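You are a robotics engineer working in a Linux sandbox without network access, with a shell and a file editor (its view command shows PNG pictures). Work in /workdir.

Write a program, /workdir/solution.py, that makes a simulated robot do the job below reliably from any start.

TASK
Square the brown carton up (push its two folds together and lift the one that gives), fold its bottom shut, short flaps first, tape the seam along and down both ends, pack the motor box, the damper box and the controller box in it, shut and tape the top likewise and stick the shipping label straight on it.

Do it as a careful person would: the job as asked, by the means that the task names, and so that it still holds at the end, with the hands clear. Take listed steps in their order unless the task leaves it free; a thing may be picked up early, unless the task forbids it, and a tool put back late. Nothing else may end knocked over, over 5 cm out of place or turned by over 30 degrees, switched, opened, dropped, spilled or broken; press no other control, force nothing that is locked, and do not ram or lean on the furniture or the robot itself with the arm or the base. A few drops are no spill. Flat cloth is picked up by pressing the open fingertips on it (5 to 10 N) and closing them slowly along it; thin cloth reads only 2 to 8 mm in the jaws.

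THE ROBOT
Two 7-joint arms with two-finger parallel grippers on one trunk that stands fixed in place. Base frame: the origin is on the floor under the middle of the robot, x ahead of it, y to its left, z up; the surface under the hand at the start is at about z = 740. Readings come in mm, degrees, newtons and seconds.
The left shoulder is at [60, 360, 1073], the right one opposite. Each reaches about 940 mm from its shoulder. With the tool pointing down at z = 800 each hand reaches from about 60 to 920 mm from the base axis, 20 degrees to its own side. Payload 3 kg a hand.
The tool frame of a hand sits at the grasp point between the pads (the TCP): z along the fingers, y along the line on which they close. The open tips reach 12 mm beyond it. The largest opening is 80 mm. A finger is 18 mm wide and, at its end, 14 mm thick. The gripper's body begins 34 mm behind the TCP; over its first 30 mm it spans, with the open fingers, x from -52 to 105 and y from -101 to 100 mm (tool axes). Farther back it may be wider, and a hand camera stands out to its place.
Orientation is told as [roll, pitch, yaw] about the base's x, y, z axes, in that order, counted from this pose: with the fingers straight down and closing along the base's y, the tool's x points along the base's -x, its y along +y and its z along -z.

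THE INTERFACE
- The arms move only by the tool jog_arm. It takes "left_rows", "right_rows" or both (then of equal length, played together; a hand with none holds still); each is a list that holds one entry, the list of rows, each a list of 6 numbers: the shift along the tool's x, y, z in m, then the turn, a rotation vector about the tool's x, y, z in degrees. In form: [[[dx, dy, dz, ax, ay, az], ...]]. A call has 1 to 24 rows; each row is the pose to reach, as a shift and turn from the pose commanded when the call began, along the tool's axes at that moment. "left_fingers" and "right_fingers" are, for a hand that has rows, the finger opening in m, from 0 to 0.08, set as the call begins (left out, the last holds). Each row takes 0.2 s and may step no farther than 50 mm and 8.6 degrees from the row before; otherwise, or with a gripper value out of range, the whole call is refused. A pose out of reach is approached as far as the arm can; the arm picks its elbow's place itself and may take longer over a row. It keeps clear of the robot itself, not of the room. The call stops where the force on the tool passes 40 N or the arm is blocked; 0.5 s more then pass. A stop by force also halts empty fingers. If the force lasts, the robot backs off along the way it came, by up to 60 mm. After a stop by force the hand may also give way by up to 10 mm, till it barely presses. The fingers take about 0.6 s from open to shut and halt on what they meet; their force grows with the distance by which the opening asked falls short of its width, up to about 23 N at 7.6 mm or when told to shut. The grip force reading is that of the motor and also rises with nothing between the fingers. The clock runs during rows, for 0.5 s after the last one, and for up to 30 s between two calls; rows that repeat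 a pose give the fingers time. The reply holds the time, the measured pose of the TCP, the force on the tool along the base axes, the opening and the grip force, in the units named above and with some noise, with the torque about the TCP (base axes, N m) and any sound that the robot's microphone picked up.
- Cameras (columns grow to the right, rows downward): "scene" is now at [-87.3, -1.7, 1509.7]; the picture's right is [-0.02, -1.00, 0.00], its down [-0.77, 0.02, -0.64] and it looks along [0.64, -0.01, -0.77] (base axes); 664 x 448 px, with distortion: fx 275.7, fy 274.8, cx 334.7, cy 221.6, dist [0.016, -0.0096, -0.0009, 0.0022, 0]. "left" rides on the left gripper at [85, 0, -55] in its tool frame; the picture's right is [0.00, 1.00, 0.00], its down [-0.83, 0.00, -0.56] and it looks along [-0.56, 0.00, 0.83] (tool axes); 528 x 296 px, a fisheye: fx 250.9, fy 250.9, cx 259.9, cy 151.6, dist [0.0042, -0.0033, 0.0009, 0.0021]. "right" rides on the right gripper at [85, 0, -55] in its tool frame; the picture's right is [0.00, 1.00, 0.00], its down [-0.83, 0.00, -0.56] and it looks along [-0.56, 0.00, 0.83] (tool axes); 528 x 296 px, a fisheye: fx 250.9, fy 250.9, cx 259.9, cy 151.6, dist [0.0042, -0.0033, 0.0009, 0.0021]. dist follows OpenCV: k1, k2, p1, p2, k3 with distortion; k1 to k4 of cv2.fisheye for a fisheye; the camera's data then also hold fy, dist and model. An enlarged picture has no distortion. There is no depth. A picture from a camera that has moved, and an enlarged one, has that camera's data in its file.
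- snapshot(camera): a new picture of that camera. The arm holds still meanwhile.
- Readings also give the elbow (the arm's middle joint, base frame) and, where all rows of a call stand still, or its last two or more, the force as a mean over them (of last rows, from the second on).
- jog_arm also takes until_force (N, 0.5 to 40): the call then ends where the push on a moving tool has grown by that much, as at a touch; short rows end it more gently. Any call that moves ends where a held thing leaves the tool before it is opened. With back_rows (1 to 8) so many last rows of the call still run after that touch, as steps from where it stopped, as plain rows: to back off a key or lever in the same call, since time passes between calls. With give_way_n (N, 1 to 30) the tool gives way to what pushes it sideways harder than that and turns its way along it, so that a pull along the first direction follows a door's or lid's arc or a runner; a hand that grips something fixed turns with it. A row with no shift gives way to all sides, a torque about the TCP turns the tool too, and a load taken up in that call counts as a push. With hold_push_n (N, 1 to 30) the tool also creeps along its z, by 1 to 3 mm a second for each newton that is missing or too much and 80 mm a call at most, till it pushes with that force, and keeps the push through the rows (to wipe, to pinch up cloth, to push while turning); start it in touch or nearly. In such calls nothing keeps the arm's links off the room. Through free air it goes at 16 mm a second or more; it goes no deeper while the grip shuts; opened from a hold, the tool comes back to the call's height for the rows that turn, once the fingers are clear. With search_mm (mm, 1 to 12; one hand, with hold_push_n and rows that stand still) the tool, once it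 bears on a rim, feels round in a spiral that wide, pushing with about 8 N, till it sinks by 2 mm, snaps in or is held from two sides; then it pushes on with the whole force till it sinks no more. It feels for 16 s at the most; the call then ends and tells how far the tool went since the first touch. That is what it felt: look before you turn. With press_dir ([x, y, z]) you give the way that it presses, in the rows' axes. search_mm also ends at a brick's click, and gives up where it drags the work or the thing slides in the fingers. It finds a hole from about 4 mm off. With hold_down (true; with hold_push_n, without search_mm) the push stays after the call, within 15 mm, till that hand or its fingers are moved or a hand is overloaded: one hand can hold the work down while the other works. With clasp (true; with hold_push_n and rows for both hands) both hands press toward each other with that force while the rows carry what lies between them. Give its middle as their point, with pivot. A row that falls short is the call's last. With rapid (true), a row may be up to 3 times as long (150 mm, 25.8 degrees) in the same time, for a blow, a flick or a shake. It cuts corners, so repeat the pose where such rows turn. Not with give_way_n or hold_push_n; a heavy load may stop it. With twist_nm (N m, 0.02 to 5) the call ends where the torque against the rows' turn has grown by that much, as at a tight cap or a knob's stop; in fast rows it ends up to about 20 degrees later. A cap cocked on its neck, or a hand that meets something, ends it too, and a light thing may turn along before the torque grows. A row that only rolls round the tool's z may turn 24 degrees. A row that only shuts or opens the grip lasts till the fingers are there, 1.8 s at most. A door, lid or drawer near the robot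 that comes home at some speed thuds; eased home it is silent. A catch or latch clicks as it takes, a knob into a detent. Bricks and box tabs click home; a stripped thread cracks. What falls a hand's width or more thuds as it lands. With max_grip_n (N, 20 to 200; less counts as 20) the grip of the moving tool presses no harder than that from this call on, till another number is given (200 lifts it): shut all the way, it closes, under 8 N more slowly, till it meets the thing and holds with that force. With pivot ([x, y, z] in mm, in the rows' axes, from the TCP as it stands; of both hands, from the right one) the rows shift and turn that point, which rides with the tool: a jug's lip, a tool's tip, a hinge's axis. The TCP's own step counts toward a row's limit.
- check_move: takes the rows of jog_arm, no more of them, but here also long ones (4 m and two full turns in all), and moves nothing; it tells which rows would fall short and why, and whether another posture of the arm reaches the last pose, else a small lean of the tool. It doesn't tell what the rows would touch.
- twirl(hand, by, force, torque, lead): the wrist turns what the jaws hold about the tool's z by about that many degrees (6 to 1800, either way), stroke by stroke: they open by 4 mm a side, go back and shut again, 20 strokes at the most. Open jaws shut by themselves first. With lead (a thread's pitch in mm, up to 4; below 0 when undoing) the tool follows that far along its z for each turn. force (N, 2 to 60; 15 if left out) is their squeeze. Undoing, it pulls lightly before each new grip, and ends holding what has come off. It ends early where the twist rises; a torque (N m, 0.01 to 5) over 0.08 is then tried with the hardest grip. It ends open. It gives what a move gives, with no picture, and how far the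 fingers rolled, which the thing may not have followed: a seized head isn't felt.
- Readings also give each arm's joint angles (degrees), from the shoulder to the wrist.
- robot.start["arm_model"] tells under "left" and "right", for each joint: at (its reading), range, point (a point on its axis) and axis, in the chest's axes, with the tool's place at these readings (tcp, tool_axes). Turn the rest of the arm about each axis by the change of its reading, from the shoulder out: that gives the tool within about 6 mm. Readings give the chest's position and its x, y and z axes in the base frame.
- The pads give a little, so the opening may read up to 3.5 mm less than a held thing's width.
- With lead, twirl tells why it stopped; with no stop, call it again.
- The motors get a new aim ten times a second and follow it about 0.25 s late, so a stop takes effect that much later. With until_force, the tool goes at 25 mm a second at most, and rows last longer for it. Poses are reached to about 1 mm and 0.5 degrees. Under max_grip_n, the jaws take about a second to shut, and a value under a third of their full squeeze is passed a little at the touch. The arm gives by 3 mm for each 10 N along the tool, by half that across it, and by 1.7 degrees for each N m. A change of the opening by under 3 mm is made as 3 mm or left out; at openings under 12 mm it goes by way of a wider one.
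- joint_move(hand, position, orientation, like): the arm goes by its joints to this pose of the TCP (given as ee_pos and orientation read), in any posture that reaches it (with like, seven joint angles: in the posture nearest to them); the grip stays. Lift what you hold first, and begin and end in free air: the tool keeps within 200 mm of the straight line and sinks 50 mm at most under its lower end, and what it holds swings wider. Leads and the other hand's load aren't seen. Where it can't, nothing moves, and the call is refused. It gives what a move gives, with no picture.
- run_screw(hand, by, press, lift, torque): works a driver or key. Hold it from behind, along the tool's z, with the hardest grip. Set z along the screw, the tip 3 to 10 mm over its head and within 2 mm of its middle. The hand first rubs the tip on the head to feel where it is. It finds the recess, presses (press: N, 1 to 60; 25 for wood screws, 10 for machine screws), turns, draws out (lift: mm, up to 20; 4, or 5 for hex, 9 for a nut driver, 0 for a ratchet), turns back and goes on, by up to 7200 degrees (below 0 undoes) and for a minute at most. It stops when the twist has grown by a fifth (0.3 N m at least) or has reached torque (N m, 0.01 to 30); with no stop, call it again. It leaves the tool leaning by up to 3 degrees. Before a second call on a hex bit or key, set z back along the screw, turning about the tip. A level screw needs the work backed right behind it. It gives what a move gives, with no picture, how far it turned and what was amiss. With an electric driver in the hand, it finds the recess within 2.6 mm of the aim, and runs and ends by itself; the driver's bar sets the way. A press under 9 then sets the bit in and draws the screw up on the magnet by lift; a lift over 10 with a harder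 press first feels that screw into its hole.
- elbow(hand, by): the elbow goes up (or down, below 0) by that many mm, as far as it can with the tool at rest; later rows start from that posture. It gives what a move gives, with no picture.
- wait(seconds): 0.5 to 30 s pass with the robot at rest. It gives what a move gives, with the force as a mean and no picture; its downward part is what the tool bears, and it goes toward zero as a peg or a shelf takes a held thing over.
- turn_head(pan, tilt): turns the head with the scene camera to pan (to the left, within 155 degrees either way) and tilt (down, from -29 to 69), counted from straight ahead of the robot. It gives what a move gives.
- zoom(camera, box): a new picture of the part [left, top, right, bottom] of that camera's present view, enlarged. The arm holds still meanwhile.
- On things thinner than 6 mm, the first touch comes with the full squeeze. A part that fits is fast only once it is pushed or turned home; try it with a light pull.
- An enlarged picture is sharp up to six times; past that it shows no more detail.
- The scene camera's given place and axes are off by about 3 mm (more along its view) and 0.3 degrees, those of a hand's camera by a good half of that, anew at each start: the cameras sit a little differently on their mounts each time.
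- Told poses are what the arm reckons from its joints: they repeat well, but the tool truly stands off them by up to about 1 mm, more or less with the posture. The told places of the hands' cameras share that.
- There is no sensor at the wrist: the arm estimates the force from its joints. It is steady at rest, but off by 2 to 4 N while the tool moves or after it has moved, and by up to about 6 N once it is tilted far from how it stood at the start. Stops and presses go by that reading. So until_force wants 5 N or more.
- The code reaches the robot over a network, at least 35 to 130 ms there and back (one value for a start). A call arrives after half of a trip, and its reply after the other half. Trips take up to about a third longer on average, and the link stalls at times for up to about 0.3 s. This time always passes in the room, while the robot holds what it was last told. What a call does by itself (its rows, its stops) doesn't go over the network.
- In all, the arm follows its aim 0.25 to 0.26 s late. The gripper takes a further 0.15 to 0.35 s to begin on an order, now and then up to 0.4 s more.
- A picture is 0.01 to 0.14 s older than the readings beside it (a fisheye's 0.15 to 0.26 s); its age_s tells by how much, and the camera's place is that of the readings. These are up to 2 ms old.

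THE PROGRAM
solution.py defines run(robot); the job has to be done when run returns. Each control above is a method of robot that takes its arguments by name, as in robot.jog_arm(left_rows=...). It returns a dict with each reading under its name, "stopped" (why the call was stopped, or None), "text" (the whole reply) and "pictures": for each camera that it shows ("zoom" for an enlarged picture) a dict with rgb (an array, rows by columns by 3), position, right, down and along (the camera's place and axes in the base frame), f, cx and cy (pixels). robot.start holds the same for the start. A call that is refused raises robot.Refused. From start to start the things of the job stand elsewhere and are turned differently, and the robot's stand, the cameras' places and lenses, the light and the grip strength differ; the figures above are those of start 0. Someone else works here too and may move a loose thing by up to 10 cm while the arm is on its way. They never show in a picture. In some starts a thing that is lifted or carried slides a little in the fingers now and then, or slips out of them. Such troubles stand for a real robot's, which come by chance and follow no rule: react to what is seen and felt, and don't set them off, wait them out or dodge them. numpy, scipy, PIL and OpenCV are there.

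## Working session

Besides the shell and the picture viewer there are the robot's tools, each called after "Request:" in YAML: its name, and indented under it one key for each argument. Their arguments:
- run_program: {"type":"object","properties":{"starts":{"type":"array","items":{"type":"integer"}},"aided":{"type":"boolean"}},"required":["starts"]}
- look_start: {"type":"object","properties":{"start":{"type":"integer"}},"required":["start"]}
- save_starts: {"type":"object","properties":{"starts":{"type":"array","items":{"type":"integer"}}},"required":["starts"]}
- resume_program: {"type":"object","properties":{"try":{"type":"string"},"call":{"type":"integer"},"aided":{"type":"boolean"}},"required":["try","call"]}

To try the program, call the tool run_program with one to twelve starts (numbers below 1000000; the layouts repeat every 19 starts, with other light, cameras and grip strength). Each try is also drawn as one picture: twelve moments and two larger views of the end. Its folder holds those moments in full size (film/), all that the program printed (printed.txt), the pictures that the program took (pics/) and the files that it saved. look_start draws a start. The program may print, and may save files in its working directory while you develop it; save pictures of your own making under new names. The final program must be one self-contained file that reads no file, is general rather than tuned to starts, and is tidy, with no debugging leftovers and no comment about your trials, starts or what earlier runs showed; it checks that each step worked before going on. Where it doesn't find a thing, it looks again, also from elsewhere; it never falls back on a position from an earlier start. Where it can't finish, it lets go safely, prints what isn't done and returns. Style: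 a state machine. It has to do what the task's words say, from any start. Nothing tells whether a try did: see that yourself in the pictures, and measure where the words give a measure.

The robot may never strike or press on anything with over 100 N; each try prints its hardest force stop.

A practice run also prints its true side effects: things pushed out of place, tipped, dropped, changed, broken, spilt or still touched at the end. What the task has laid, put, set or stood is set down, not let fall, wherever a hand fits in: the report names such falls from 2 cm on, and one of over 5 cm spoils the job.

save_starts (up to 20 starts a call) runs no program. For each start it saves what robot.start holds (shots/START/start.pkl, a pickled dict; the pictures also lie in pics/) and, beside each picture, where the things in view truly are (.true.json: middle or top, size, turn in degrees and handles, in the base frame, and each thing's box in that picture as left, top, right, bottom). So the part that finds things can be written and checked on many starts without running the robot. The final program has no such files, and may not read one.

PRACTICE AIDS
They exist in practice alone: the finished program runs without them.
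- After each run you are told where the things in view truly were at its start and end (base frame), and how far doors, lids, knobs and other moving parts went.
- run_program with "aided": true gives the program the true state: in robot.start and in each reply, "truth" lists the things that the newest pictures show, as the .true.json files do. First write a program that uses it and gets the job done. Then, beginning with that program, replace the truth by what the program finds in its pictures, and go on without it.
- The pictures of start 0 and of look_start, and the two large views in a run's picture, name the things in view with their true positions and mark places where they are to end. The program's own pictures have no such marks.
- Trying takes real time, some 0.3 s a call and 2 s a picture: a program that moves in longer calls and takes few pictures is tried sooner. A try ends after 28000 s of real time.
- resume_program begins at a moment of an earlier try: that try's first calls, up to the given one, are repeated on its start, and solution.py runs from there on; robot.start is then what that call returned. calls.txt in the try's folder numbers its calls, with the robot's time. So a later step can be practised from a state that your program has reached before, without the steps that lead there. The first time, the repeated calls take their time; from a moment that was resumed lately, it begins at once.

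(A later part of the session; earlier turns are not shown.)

```bash
cd /workdir && sed -n 1,380p src/h_job.py
```

```text
# ---------------------------------------------------------------- the job

STEPS = ["square the carton", "fold the bottom shut", "tape the bottom", "turn the carton upright",
         *[f"pack the {name}" for name in BOX_SIZES], "fold the top shut", "tape the top", "stick the label on"]
TRIES = 8


class Job:
    """The state machine. Each state is a method that ends with a look at the work; what is seen picks the next."""

    def __init__(self, robot):
        self.robot = robot
        self.arms = Arms(robot)
        self.eyes = Eyes(robot, self.arms)
        self.bench = None
        self.carton = Carton(0, 0, -95, LYING, 2)
        self.outcome = None
        self.things, self.bumps, self.views = {}, [], []
        self.squaring_site = self.folding_site = self.taping_site = self.gun_home = None
        self.put_back = None
        self.tries, self.jammed = 0, False
        self.done = set()

    def run(self, state):
        visits = Counter()
        while state and visits[state, len(self.done)] < TRIES:
            visits[state, len(self.done)] += 1
            self.tries = visits[state, len(self.done)]
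            try:
                state()
                state = self.next_state()
            except (Trouble, self.robot.Refused) as trouble:
                print(f"{state.__name__}: {trouble}")
                if isinstance(trouble, Slip):
                    self.put_back = None
                self.let_go()
                state = self.survey
        self.let_go()
        missing = [step for step in STEPS if step not in self.done]
        print("Not done: " + ", ".join(missing) if missing else "All done.")

    def next_state(self):
        carton = self.carton
        if "tape the top" in self.done:
            if "stick the label on" in self.done:
                return None
            return self.rub_label if see_label(self.views, carton) else self.lay_label
        if self.boxes_in(self.needed_room()):
            return self.clear_table
        if carton.stance == LYING:
            if abs(carton.shear - 90) < 14:
                self.done.add("square the carton")
                return self.stand_carton
            return self.square if self.can_square() else self.slide_carton
        if carton.stance == UPRIGHT:
            self.done.add("turn the carton upright")
            if self.loose_boxes():
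                return self.spread_flaps if max(carton.left, carton.right) > -28 else self.pack
        elif "tape the bottom" in self.done:
            return self.roll_over
        if min(carton.near, carton.far) < 60:
            if self.jammed or max(carton.left, carton.right) > 7:
                return self.spread_flaps if self.stands_at(self.taping_site) else self.turn_for_long_flaps
            if min(carton.left, carton.right) < -22:
                return self.raise_flaps
            return self.fold_short_flaps if self.stands_at(self.folding_site) else self.turn_for_short_flaps
        if min(carton.left, carton.right) < 32:
            return self.fold_long_flaps if self.stands_at(self.taping_site) else self.turn_for_long_flaps
        self.done.add("fold the top shut" if carton.stance == UPRIGHT else "fold the bottom shut")
        return self.tape

    def stands_at(self, site):
        return self.carton.offset(site) < 18 and abs(self.carton.yaw - site.yaw) < 5

    def can_square(self):
        things = self.obstacles(*BOX_SIZES)
        return squaring_plan(self.carton).rating(things) > min(20, squaring_plan(self.squaring_site).rating(things) - 8)

    def loose_boxes(self):
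        return [name for name in BOX_SIZES if f"pack the {name}" not in self.done]

    def boxes_in(self, room):
        return [name for name in BOX_SIZES if name in self.things and self.things[name].distance(room) < 12]

    def needed_room(self):
        return self.squaring_room() if self.carton.stance == LYING else self.working_room()

    def working_room(self):
        """The room near the table that taping, turning over and packing will take."""
        points = np.vstack([working_plan(self.taping_site).points(), hand_points(gun_grip(self.gun_home), 50)])
        return points[points[:, 2] < TABLE + 70]

    def squaring_room(self):
        """The room near the table that sliding the flat carton, squaring it and standing it up will take."""
        carton = self.carton
        site = carton if carton.shear > 20 or self.can_square() else self.squaring_site
        standing = replace(site, stance=BOTTOM_UP, shear=90)
        points = [standing.toward(self.folding_site, share).points() for share in (0, 0.5, 1)]
        points += [carton.toward(site, share).points() for share in (0, 0.33, 0.67)]
        if "square the carton" in self.done or abs(carton.shear - 90) < 14:
            points += [hand_points(lifting_pose(carton, back)) for back in (0, 50)]
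        else:
            points.append(squaring_plan(site).points())
        points = np.vstack(points)
        return points[points[:, 2] < TABLE + 70]

    def obstacles(self, *without):
        return [self.bench, *self.bumps] + [thing for name, thing in self.things.items() if name not in without]

    # ------------------------------------------------------------ getting there and away

    def safe_height(self):
        top = max(carton.blocks()[0].height for carton in self.shapes()[:2])
        return TABLE + max(260, top + 90)

    def overheads(self, hand, pose):
        """Poses at a safe height over another, drawn in towards the shoulder more and more."""
        high = shifted(pose, Z * max(0, self.safe_height() - hand_points(pose)[:, 2].min()))
        inward = heading(bearing(SHOULDER[hand] - pose[0]))
        options = [shifted(high, inward * way) for way in range(0, 260, 25)]
        return [option for option in options
                if Plan([(hand, option)], margin=80).rating([self.bench], 10) > 10] or options

    def approach(self, hand, pose, then=None):
        self.arms.travel(hand, self.overheads(hand, pose)[::2], then or pose)

    def innermost_first(self, point):
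        """The order in which the hands can take up places on either side of a point."""
        return sorted(HANDS, key=lambda hand: SIDE[hand] * (self.arms.aim[hand][0] - point)[1])

    def approach_both(self, pose_of, first, then):
        for hand in self.innermost_first(self.carton.at()):
            self.approach(hand, pose_of(self.carton, hand, *first), pose_of(self.carton, hand, *then))

    def rise(self, *hands):
        """Lift hands out of the work."""
        ways = {}
        for hand in hands:
            pose, top = self.arms.aim[hand], self.overheads(hand, self.arms.aim[hand])[0]
            ways[hand] = [shifted(pose, Z * (top[0] - pose[0])[2] * 0.6), top]
        self.arms.glide(**ways)

    def let_go(self):
        """Put back what is held, open the hands and take them to rest."""
        def withdraw(hand):
            fingers = self.arms.aim[hand][1][:, 2]
            self.arms.grip(hand, min(80, self.arms.width(hand) + 20))
            if fingers[2] > -0.7:
                self.arms.shift(hand, -50 * fingers, step=15)
            self.rise(hand)

        steps = [self.put_back] if self.put_back else []
        self.put_back = None
        steps += [lambda hand=hand: withdraw(hand) for hand in HANDS
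                  if self.arms.aim[hand][0][2] < self.safe_height() - 1]
        steps += [lambda hand=hand: self.arms.rest(hand) for hand in HANDS]
        for step in steps:
            try:
                step()
            except (Trouble, self.robot.Refused) as trouble:
                print(f"letting go: {trouble}")

    # ------------------------------------------------------------ looking

    def view(self, hand, point, distance, azimuths):
        """Bring a hand's camera over a point, as near to the first of some sides as suits the arm."""
        def pose(azimuth, pull, sink):
            inward = heading(bearing(SHOULDER[hand] - point))
            return viewing_pose(point + pull * inward, distance - sink, azimuth)

        (azimuth, pull, sink), _ = choose(
            list(product(azimuths, (0, 60, 120), (0, 60))), lambda option: Plan([(hand, pose(*option))]), [self.bench],
            lambda option: 0.25 * abs(option[0] - azimuths[0]) + 0.2 * (option[1] + option[2]))
        self.arms.travel(hand, [pose(azimuth + SIDE[hand] * more, pull, sink) for more in (0, 15, 30)])

    def overviews(self):
        """Views of the table: the scene camera's and, as long as more are wanted, the hands'."""
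        self.arms.rest(*HANDS)
        yield self.eyes.overview()
        for hand, ahead, across in (("left", 200, 180), ("right", 250, 600), ("right", 200, 300)):
            point = np.array([self.bench.front + ahead, self.bench.left - across, TABLE])
            self.view(hand, point, 520, [SIDE[hand] * side for side in (100, 130, 160)])
            picture = self.eyes.close_up(hand, point, 420)
            self.arms.rest(hand)
            yield picture

    def look_round(self):
        """Find the carton and the loose things, wherever they are."""
        wanted = [CARTON, GUN, LABEL] + self.loose_boxes()
        for picture in self.overviews():
            self.bench = self.bench or see_bench(picture)
            for name in list(wanted):
                try:
                    if name == CARTON:
                        self.carton, self.outcome = spot_carton(picture, self.bench, self.shapes()), None
                    else:
                        self.things[name] = spot(name, picture, self.bench)
                    wanted.remove(name)
                except Lost:
                    pass
            if not wanted:
                break
        if self.carton.stance == UPRIGHT:
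            wanted += self.boxes_in(self.carton.spread(grid(range(-80, 81, 20), (-40, 0, 40), (10,))))
        self.things = {name: thing for name, thing in self.things.items() if name not in wanted}
        if CARTON in wanted or wanted and self.taping_site is None:
            raise Lost("not to be found: " + ", ".join(wanted))

    def found(self, name):
        if name not in self.things:
            raise Lost(f"the {name} is not to be found")
        return self.things[name]

    def shapes(self):
        """What the carton may be like: as the work in hand is to leave it, or as it was last seen."""
        shapes = [self.outcome, self.carton] if self.outcome else [self.carton]
        if self.carton.stance == LYING:
            shapes += [replace(self.carton, shear=shear) for shear in (2, 25, 45, 65, 88) if shear != self.carton.shear]
        return shapes

    def look_at_carton(self):
        """Measure the carton with both hand cameras."""
        outline = self.shapes()[0].blocks()[0]
        middle = outline.at(up=outline.height / 2)
        for hand in self.innermost_first(middle):
            self.view(hand, middle, 440, [SIDE[hand] * side for side in (100, 115, 130, 145, 85)])
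        self.views = [self.eyes.close_up(hand, middle, 240) for hand in HANDS]
        self.carton, self.outcome = see_carton(self.views, self.shapes()), None

    def look_down_at(self, hand, name, pose):
        """Measure a thing from above the pose that is to take it."""
        hover = shifted(pose, 150 * Z)
        self.approach(hand, hover, pose)
        self.arms.move(hand, hover, grip=80)
        expected = self.things[name]
        picture = self.eyes.close_up(hand, expected.at(up=40), 190 if name == GUN else 110)
        self.things[name] = seen = see(name, picture, expected)
        if seen.offset(expected) > 20 or abs(seen.yaw - expected.yaw) > 15:
            raise Trouble(f"the {name} has moved")
        return seen

    # ------------------------------------------------------------ boxes

    def take_box(self, hand, name, box, hold):
        self.things[name] = box
        box = self.look_down_at(hand, name, box_grip(box, *hold))
        grip = box_grip(box, *hold)
        self.arms.move(hand, shifted(grip, 40 * Z), grip=jaw_opening(box))
        try:
            self.arms.move(hand, grip, step=8, mode=WARY)
        except Trouble:
            self.bumps.append(bump(self.arms.aim[hand], jaw_opening(box), self.obstacles(name) + [self.carton]))
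            raise
        if abs(self.arms.grip(hand, 0) - box.width) > 7:
            raise Trouble(f"the {name} is not in the hand")
        return grip

    def release_box(self, hand, box):
        self.arms.grip(hand, box.width + 13)
        self.arms.shift(hand, 20 * Z, step=8)
        self.bumps = []

    def park(self, names, room):
        """Move one of some boxes out of the room that is needed now, to where it is handy later."""
        best = []
        for name in names:
            box, things = self.things[name], self.obstacles(name) + [self.carton]
            for hand in HANDS:
                (_, turned), rating = choose(box_grips(box), lambda grip: taking_plan(hand, grip[0], box), things)
                best.append((min(rating, 25), hand == "right", name, hand, turned))
        best.sort(key=lambda entry: entry[:2], reverse=True)
        if best[0][0] < 8:
            return self.nudge(best[0][2], room)
        ways = [(name, hand, box) for rating, _, name, hand, box in best if rating >= 8 and name == best[0][2]]
        later = np.vstack([room, self.working_room()])
        demands = (later, 25, True), (later, 10, True), (later, 10, False), (room, 10, False)
        for demand, (name, hand, box) in product(demands, ways):
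            spot = self.free_spot(name, hand, box, *demand)
            if spot:
                return self.carry(name, hand, box, spot)
        raise Trouble(f"there is no free place for the {name}")

    def free_spot(self, name, hand, box, room, least, handy):
        bench, things = self.bench, self.obstacles(name) + [self.carton]
        packing = packing_carton(self.taping_site), self.obstacles(name)
        others = [self.things[other] for other in BOX_SIZES if other in self.things and other != name]
        spots = [replace(box, x=x, y=y, yaw=yaw) for x in bench.front + np.arange(40, 420, 15)
                 for y in bench.left - np.arange(30, 880, 15) for yaw in range(-135, 181, 45)
                 if hand == "right" or y > -150]
        spots.sort(key=lambda spot: spot.offset(box) + 0.2 * abs(wrap(spot.yaw - box.yaw)))
        for spot in spots:
            outline = spot.points()
            if (bench.holds(spot) and spot.distance(room) > 22 and clearance(outline, others) > 30
                    and clearance(outline, things) > 14
                    and taking_plan(hand, box_grip(spot), spot).rating(things, least) > least
                    and (not handy or packing_grip(name, spot, *packing)[1] > 22)):
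                return spot
        return None

    def carry(self, name, hand, box, spot):
        self.arms.rest(OTHER[hand])
        grip, goal = self.take_box(hand, name, box, ()), box_grip(spot)
        way = carrying_way(hand, self.things[name], spot, self.obstacles(name) + [self.carton])
        self.put_back = lambda: self.arms.move(hand, way[0], grip, step=15)
        self.arms.move(hand, *way, shifted(goal, 12 * Z), step=25)
        self.arms.move(hand, goal, step=4)
        self.put_back = None
        self.release_box(hand, spot)
        self.things[name] = spot
        self.rise(hand)

    def nudge(self, name, room):
        """Push a box that the jaws cannot get at away from what hems it in, once no other box is in the way."""
        arms, things = self.arms, self.obstacles(*BOX_SIZES) + [self.carton]
        hand, hold, start, goal = choose_raking(self.things[name], self.bench, things)
        lane = np.vstack([hand_points(raking_pose(box, *hold), RAKE) for box in (start, goal)]
                         + [start.toward(goal, share).points() for share in (0.5, 1)])
        others = [other for other in self.boxes_in(lane) if other != name]
        if others:
            return self.park(others, np.vstack([room, lane]))
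        arms.rest(OTHER[hand])
        error = self.look_down_at(hand, name, raking_pose(start, *hold)).at() - start.at()
        start, goal = start.moved(error), goal.moved(error)
        arms.move(hand, raking_pose(start, *hold, 4, 60), grip=RAKE)
        arms.move(hand, raking_pose(start, *hold, 4), step=8, mode=WARY)
        arms.move(hand, raking_pose(goal, *hold), step=6, mode=WARY)
        self.things[name] = replace(self.things[name], x=goal.x, y=goal.y)
        arms.move(hand, raking_pose(goal, *hold, 5), raking_pose(goal, *hold, 5, 40), step=10)
        self.rise(hand)

    # ------------------------------------------------------------ states

    def survey(self):
        """Find everything anew. The first time, true the scene camera by the hands' and share out the table."""
        self.look_round()
        rough = self.carton
        self.look_at_carton()
        if self.taping_site is None:
            self.eyes.scene_error += np.clip(rough.at(SHORT / 2) - self.carton.at(SHORT / 2), -20, 20)
            carton, self.bench = self.carton, None
            self.look_round()
            self.carton, self.gun_home = carton, self.things[GUN]
            self.squaring_site, self.folding_site, self.taping_site = choose_sites(
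                carton, self.bench, self.obstacles(*BOX_SIZES))

    def clear_table(self):
        room = self.needed_room()
        self.park(self.boxes_in(room), room)
        if not self.boxes_in(room):
            self.look_at_carton()

    def slide_carton(self):
        """Bring the flat carton to where both hands can get at its folds; one hand only if the other cannot reach."""
        arms, carton, site, things = self.arms, self.carton, self.squaring_site, self.obstacles()
        way = [carton.toward(site, share) for share in (0, 0.33, 0.67, 1)]
        holds = {"left": choose_pressing("left", way, things, [(-75, -25), (-40, -40), (-60, -90), (0, -90)]),
                 "right": choose_pressing("right", way, things, [(215, -25), (185, 25)])}
        if min(rating for _, rating in holds.values()) < 8:
            way = [carton.moved(share * (site.at(SHORT / 2) - carton.at(SHORT / 2))) for share in (0, 0.4, 0.8)]
            holds = {"right": choose_pressing("right", way, things, [(75, -25), (120, -25)])}
            arms.rest("left")

        def pressing(*keys):
            return {hand: [pressing_pose(place, *hold, up) for place, up in keys] for hand, (hold, _) in holds.items()}

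        for hand in self.innermost_first(carton.at(SHORT / 2)):
            if hand in holds:
                self.approach(hand, *pressing((carton, 0))[hand])
        arms.glide(**pressing((carton, 80), (carton, 12)), grip=0)
        arms.glide(**pressing((carton, -5)), step=4)
        self.outcome = way[-1]
        arms.glide(**pressing(*[(place, -5) for place in way[1:]]), step=10, swing=2.5)
        arms.glide(**pressing((way[-1], 15)), step=6)
        self.rise(*holds)
        self.look_at_carton()

    def square(self):
        """Push the two folds together, lift the one that gives and swing it past square."""
```

```bash
cd /workdir && sed -n 380,720p src/h_job.py
```

```text
        """Push the two folds together, lift the one that gives and swing it past square."""
        arms, carton, start = self.arms, self.carton, self.carton.shear

        def raising(*keys):
            return [raising_pose(carton, *key) for key in keys]

        poses = {"left": backing_pose(carton, start, 10), "right": raising_pose(carton, start, -14)}
        for hand in self.innermost_first(carton.at(SHORT / 2)):
            self.approach(hand, poses[hand])
        arms.glide(left=[backing_pose(carton, start, 10, up) for up in (100, 25)],
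                   right=raising((start, -14, 100), (start, -14, 25)), grip=80)
        arms.glide(left=[backing_pose(carton, start, 10)], right=raising((start, -14)), step=5, mode=WARY)
        arms.move("left", backing_pose(carton, start), step=5)
        if start < 8:
            self.break_folds()
        else:
            arms.move("right", *raising((start, -14, -4), (start, 2, -4)), step=5)
        keys = [(shear, 120 / shear) for shear in (20, 32, 45, 60, 70, 76) if shear > (start if start > 8 else 40)]
        if keys:
            arms.glide(left=[backing_pose(carton, shear) for shear, _ in keys], right=raising(*keys), step=7)
        arms.press("right", 22, *[arms.aim["right"]] * 20)
        self.outcome = replace(carton, shear=85)
        arms.move("left", *[backing_pose(carton, *key) for key in ((90, 12, 20), (90, 60, 110), (45, 190, 260))])
        for force, shears in ((22, (max(start, 76), 84, 92, 100)), (10, (100, 105, 110, 115, 120, 125))):
            poses = raising(*[(shear,) for shear in shears])
            arms.press("right", force, *[shifted(pose, arms.aim["right"][0] - poses[0][0]) for pose in poses], step=7)
        arms.move("right", *raising((135,)), step=4)
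        self.robot.wait(seconds=8)
        arms.move("right", *raising((120, 0, 4), (105, 0, 6), (90, -3, 8), (80, -8, 25)), step=8)
        self.rise("right")
        self.look_at_carton()

    def break_folds(self):
        """Squeeze the flat carton and lift its right fold; the push eases if the walls part."""
        arms, carton = self.arms, self.carton

        def push(*keys, step):
            arms.move("right", *[raising_pose(carton, *key) for key in keys], step=step)
            return arms.force("right") @ carton.e

        for up in (0, -1.5, 1.5):
            if push((2, -14, up), (2, 22, up), step=4) > 12:
                if push((6, 22, up), (10, 19, up), (15, 15), (20, 11), (30, 8), step=6) < 16:
                    return
                push((15, 15), (2, 15, up), step=8)
            push((2, -14, up), step=6)
        raise Trouble("neither fold gives")

    def stand_carton(self):
        """Lift the squared carton by a flap and stand it bottom up."""
        arms, carton, site = self.arms, self.carton, self.folding_site
        way = choose_tipping(carton, site, self.obstacles())
        arms.rest("right")
        self.approach("left", lifting_pose(carton, 60), lifting_pose(carton))
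        arms.move("left", lifting_pose(carton, 60), grip=36)
        arms.move("left", lifting_pose(carton), step=12, mode=WARY)
        self.pinch()
        self.outcome = replace(site, shear=carton.shear)
        arms.move("left", *way[:-1], step=18, swing=5)
        arms.move("left", way[-1], step=4)
        self.unpinch()
        self.look_at_carton()

    def pinch(self):
        if not 0.8 < self.arms.grip("left", 0) < 8:
            raise Trouble("the flap is not in the hand")

    def unpinch(self):
        self.arms.grip("left", 30)
        self.arms.shift("left", -45 * self.arms.aim["left"][1][:, 2], step=15)
        self.rise("left")

    def turn_carton(self, site):
        """Slide the open carton to a site by its left flap."""
        carton = self.carton
        self.outcome = goal = carton.toward(site, 1)
        self.arms.rest("right")
        self.approach("left", pinching_pose(carton, 50))
        self.arms.move("left", pinching_pose(carton, 50), grip=44)
        self.arms.move("left", pinching_pose(carton), step=12, mode=WARY)
        self.pinch()
        self.arms.move("left", *[pinching_pose(carton.toward(goal, share)) for share in np.linspace(0, 1, 6)[1:]],
                       step=8, swing=3)
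        self.unpinch()
        self.look_at_carton()

    def turn_for_short_flaps(self):
        self.turn_carton(self.folding_site)

    def turn_for_long_flaps(self):
        self.turn_carton(self.taping_site)

    def fold_short_flaps(self):
        """Fold both short flaps well past flat, so that they stay down. They jam on a long flap that leans in."""
        arms, carton = self.arms, self.carton
        self.approach_both(short_flap_pose, (0, 110, 15, 25), (60, 60))
        arms.move_both(short_flap_pose, carton, (0, 110, 15, 25), grip=80, step=25)
        arms.move_both(short_flap_pose, carton, (0, 60, 15, 15), step=10, mode=WARY)
        self.jammed = True
        arms.move_both(short_flap_pose, carton, (0, 60), (20, 60), (40, 60), step=5, mode=WARY)
        self.jammed = False
        arms.move_both(short_flap_pose, carton, (60, 60), (80, 60), (90, 57, 20), (100, 52, 25), (105, 40, 20),
                       (115, 32), (135, 30, 10), (150, 30, 8), (161, 30, 5), step=5.5)
        self.robot.wait(seconds=4)
        self.carton = replace(carton, near=86, far=86)
        arms.move_both(short_flap_pose, carton, (135, 30, 10), (120, 30), (90, 30), (45, 45), (0, 80, 15, 20), step=10)
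        self.rise(*HANDS)
        self.look_at_carton()

    def swing_long_flaps(self, goal, rest):
        """Push both long flaps in to an angle, from which they spring back to another."""
        arms, carton = self.arms, self.carton
        start = min(carton.left, carton.right, 0) - 22
        self.outcome = replace(carton, left=rest, right=rest)
        self.approach_both(long_flap_pose, (start, 105), (goal,))
        arms.move_both(long_flap_pose, carton, (start, 105), grip=60, step=20)
        arms.move_both(long_flap_pose, carton, (start,), step=10, mode=WARY)
        arms.move_both(long_flap_pose, carton, *[(angle,) for angle in np.linspace(start, goal, 9)[1:]], step=5.5)
        self.robot.wait(seconds=3)
        back = rest - 15
        arms.move_both(long_flap_pose, carton, *[(angle,) for angle in np.linspace(goal, back, 4)[1:]],
                       (back - 10, 100), step=10)
        self.rise(*HANDS)
        self.look_at_carton()

    def fold_long_flaps(self):
        self.swing_long_flaps(86, 50)

    def raise_flaps(self):
        self.swing_long_flaps(6, -7)

    def tape(self):
        """Tape the upper seam, unless it is seen to be taped."""
        if not self.is_taped():
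            self.use_gun()
            self.look_at_carton()
            if not self.is_taped():
                raise Trouble("the tape has gaps")
        if self.carton.stance == UPRIGHT:
            self.carton = replace(self.carton, left=90, right=90, sealed=True)
        self.done.add("tape the top" if self.carton.stance == UPRIGHT else "tape the bottom")

    def is_taped(self):
        carton = self.carton
        if min(carton.left, carton.right) < 72:
            return False
        self.arms.rest(*HANDS)
        return see_tape([self.eyes.close_up("scene", carton.at(up=carton.rim), 170)] + self.views, carton)

    def use_gun(self):
        """Hold the long flaps down, fetch the gun, lay the tape and put the gun back."""
        arms, carton = self.arms, self.carton
        gun = self.look_down_at("right", GUN, gun_grip(self.found(GUN)))
        self.approach("left", seam_holding_pose(carton, 70), seam_holding_pose(carton, 0))
        arms.move("left", seam_holding_pose(carton, 75), grip=78)
        arms.move("left", seam_holding_pose(carton, -4), step=6)
        grip = self.take_gun(gun)
        self.put_back = lambda: self.lay_gun(gun)
        beside = shifted(taping_pose(carton, 560 - carton.x, 45), -130 * carton.n)
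        arms.move("right", shifted(grip, 70 * Z), shifted(grip, 190 * Z + min(0, 560 - grip[0][0]) * X), beside,
                  taping_pose(carton, 150, 35), step=25, swing=5)
        self.lay_tape()
        arms.move("left", side_holding_pose(carton, 30), side_holding_pose(carton, 120, 60), step=20)
        self.put_back = None
        self.lay_gun(gun)
        self.rise(*HANDS)

    def take_gun(self, gun):
        """A finger first pushes the gun a little by its roll, so that it is held at just the right place."""
        pushed = gun.moved(5 * gun.e)
        self.arms.move("right", shifted(gun_grip(gun), 45 * Z), grip=46)
        self.arms.move("right", gun_grip(gun), step=10, mode=WARY)
        self.arms.move("right", *[gun_grip(pushed, along) for along in (-26, -26, -26)], gun_grip(pushed), step=3)
        if not 17 < self.arms.grip("right", 0) < 27:
            raise Trouble("the tape gun is not in the hand")
        return gun_grip(pushed)

    def lay_tape(self):
        """Run the roller up the far end, along the seam and down the near end. Tape that takes is heard to rip."""
        arms, carton, handle, longer = self.arms, self.carton, self.arms.width("right"), 0

        def roll(*keys, **how):
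            arms.heard.clear()
            arms.move("right", *[taping_pose(carton, *key, longer=longer) for key in keys], **how)
            if arms.width("right") > handle + 3:
                raise Trouble("the tape gun has twisted in the hand")
            return arms.heard["rip"]

        for along in (116, 112, 108):
            roll((137, 0), (137, -48), step=20)
            if roll((along, -48), (along, -4), step=4.5):
                break
        else:
            raise Trouble("the tape does not take")
        self.outcome = replace(carton, left=90, right=90, near=90, far=90)
        roll((117, 8), (115, 15), (102, 15), step=3)
        longer = arms.bear_down("right", 9) + 7
        if longer < -6:
            raise Trouble("the roller has missed the carton's top")
        roll((55, 8), step=5)
        arms.move("left", seam_holding_pose(carton, 30), side_holding_pose(carton, 60, 56),
                  side_holding_pose(carton, 20), grip=60)
        arms.move("left", side_holding_pose(carton, -5), step=4)
        roll((0, 6.5, 24), (-70, 3.5, 50), (-112, 3.5, 50), step=6, swing=3)
        roll((-124, 6.5, 50), (-131, 0, 50), (-131, -8, 50), (-118, -12, 50), step=3)
        for along in (-115, -110):
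            if roll((along, -14, 50), (along, -48, 50), step=4):
                break
            roll((-127, -48, 50), (-127, -10, 50), step=8)
        roll((-150, -48, 50), (-170, -20, 40), (-170, 60, 25), step=8)

    def lay_gun(self, gun):
        grip = gun_grip(gun)
        self.arms.shift("right", 60 * Z, step=20)
        self.arms.move("right", shifted(grip, 220 * Z), shifted(grip, 20 * Z), step=30, swing=5)
        self.arms.move("right", shifted(grip, Z / 2), step=5)
        self.arms.grip("right", 50)
        self.arms.shift("right", 50 * Z, step=20)

    def roll_over(self):
        """Clasp the carton and roll it a quarter turn away, twice, so that it stands on its bottom."""
        arms, carton = self.arms, self.carton
        site = rolled_site(self.taping_site, ON_END if carton.stance == BOTTOM_UP else UPRIGHT)
        goal, flaps = carton.toward(site, 1), 90 if site.stance == ON_END else 0

        def rolling(start, hand, roll, *key):
            return clasping_pose(start.toward(goal, min(1, roll / 45)), hand, roll, *key)

        self.approach_both(rolling, (0, 0, 50), (0, 0, 0))
        arms.move_both(rolling, carton, (0, 100, 50), (0, 0, 15), grip=50 if carton.stance == BOTTOM_UP else 70)
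        arms.move_both(rolling, carton, (0, 0, -4), step=4)
        self.outcome = replace(site, left=flaps, right=flaps, near=flaps, far=flaps)
        arms.move_both(rolling, carton, *[(roll, 10, -4) for roll in range(0, 91, 10)], step=10, swing=4)
        arms.move_both(rolling, carton, (90, -0.5, -4), (90, -0.5, 12), step=3.5)
        arms.move_both(rolling, carton, (90, 20, 50))
        self.rise(*HANDS)
        self.look_at_carton()

    def spread_flaps(self):
        """Bend the long flaps outward, to make room for the hand."""
        arms, carton = self.arms, self.carton
        start = -np.clip(max(carton.left, carton.right), 0, 20)
        self.outcome, self.jammed = replace(carton, left=-39, right=-39), False
        self.approach_both(spreading_pose, (start, 110, 14), (40, 58))
        arms.move_both(spreading_pose, carton, (start, 110, 14), grip=60, step=20)
        arms.move_both(spreading_pose, carton, (start, 60, 14), step=10, mode=WARY)
        arms.move_both(spreading_pose, carton, (20, 60), (40, 58), (60, 55), (80, 55), step=6)
        arms.move_both(spreading_pose, carton, (50, 58), (20, 62), (10, 100, 5), step=15)
        self.rise(*HANDS)
        self.look_at_carton()

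    def pack(self):
        """Put the next box into the carton, unless it is seen to be there. First move it if there is no room for the hand."""
        name = self.loose_boxes()[0]
        if not see_packed(name, self.views, self.carton):
            box, rating = packing_grip(name, self.found(name), self.carton, self.obstacles(name))
            if rating < (20 if self.tries < 4 else 3):
                return self.park([name], self.working_room())
            self.put_in(name, box)
            self.look_at_carton()
            if not see_packed(name, self.views, self.carton):
                raise Trouble(f"the {name} is not in the carton")
        self.things.pop(name, None)
        self.done.add(f"pack the {name}")

    def put_in(self, name, box):
        arms, carton, berth = self.arms, self.carton, BERTHS[name]
        arms.rest("left")
        grip = self.take_box("right", name, box, berth.hold)
        way = packing_way(name, self.things[name], carton)
        over, goal = way[-1], box_grip(packed_box(carton, name), *berth.hold)
        aside = shifted(goal, berth.sidestep * carton.n)
        way_in = [shifted(over, -60 * Z), shifted(aside, 70 * Z)]
        self.put_back = lambda: arms.move("right", way[0], grip, step=15)
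        arms.move("right", *way, step=30)
        self.put_back = None
        arms.raise_elbow("right")
        arms.move("right", *way_in, step=15)
        arms.move("right", shifted(aside, 35 * Z), shifted(goal, 20 * Z), goal, step=6)
        self.release_box("right", box)
        arms.move("right", *way_in[::-1], over, step=14)
        self.rise("right")

    def lay_label(self):
        """Peel the label off its feeder, lay one end down and let go once the left hand presses on that."""
        arms, carton = self.arms, self.carton
        pinch = choose_pinch(self.found(LABEL), self.obstacles(LABEL) + [carton])
        target = stuck_label(carton)
        arms.rest("left")
        label = self.look_down_at("right", LABEL, peeling_pose(self.things[LABEL], pinch, 48, 4))

        def peeling(*keys):
            return [peeling_pose(label, pinch, *key) for key in keys]

        def laying(*keys):
            return [laying_pose(target, pinch, *key) for key in keys]

        def dabbing(*keys):
            return [dabbing_pose(target, *key) for key in keys]

        arms.move("right", *peeling((90, 20)), grip=30)
        arms.move("right", *peeling((75, 4), (48, 4), (19 + 31 * cos(pinch.pitch), 31 * sin(pinch.pitch))), step=6)
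        arms.grip("right", 0)
        arms.move("right", *peeling((38, 45), (45, 80), (70, 130)), step=8)
        self.rise("right")
        arms.travel("right", laying((61, 190), (100, 220)), *laying((88, 42)))
        self.approach("left", *dabbing((-170, 150, 60), (-42, 0, 0)))
        arms.move("left", *dabbing((-130, 80, 50)), grip=16)
        arms.move("right", *laying((58, 108)), step=15)
        arms.move("right", *laying((58, 88), (70, 66), (88, 42)), step=4)
        arms.move("left", *dabbing((-60, 10, 20), (-42, 0, 10)), step=15)
        arms.move("left", *dabbing((-42, 0, -3)), step=3)
        arms.grip("right", 30)
        arms.move("right", *laying((112, 38), (135, 45)), step=4)
        arms.shift("right", 60 * Z, 120 * Z - 160 * target.n - 80 * target.e)
        arms.move("left", *dabbing((-42, 0, 12)), step=4)
        self.rise("left")
        self.look_at_carton()

    def rub_label(self):
        """Press the label on all over."""
        arms, label = self.arms, see_label(self.views, self.carton)
        arms.rest("right")
        self.approach("left", dabbing_pose(label, -40, 0, 0))
        arms.move("left", dabbing_pose(label, -40, 0, 25), grip=0)
        for along in (-40, 0, 40):
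            arms.move("left", *[dabbing_pose(label, along, across, up)
                                for across in (0, 26, -26) for up in (12, 3, 0, -2.5, -2.5, 12)], step=15)
        self.rise("left")
        self.look_at_carton()
        label = see_label(self.views, self.carton)
        if label is None:
            raise Trouble("the label has come off")
        if abs(label.yaw - self.carton.yaw) > 5:
            print("The label is askew.")
        self.done.add("stick the label on")


def run(robot):
    job = Job(robot)
    job.run(job.survey)
```

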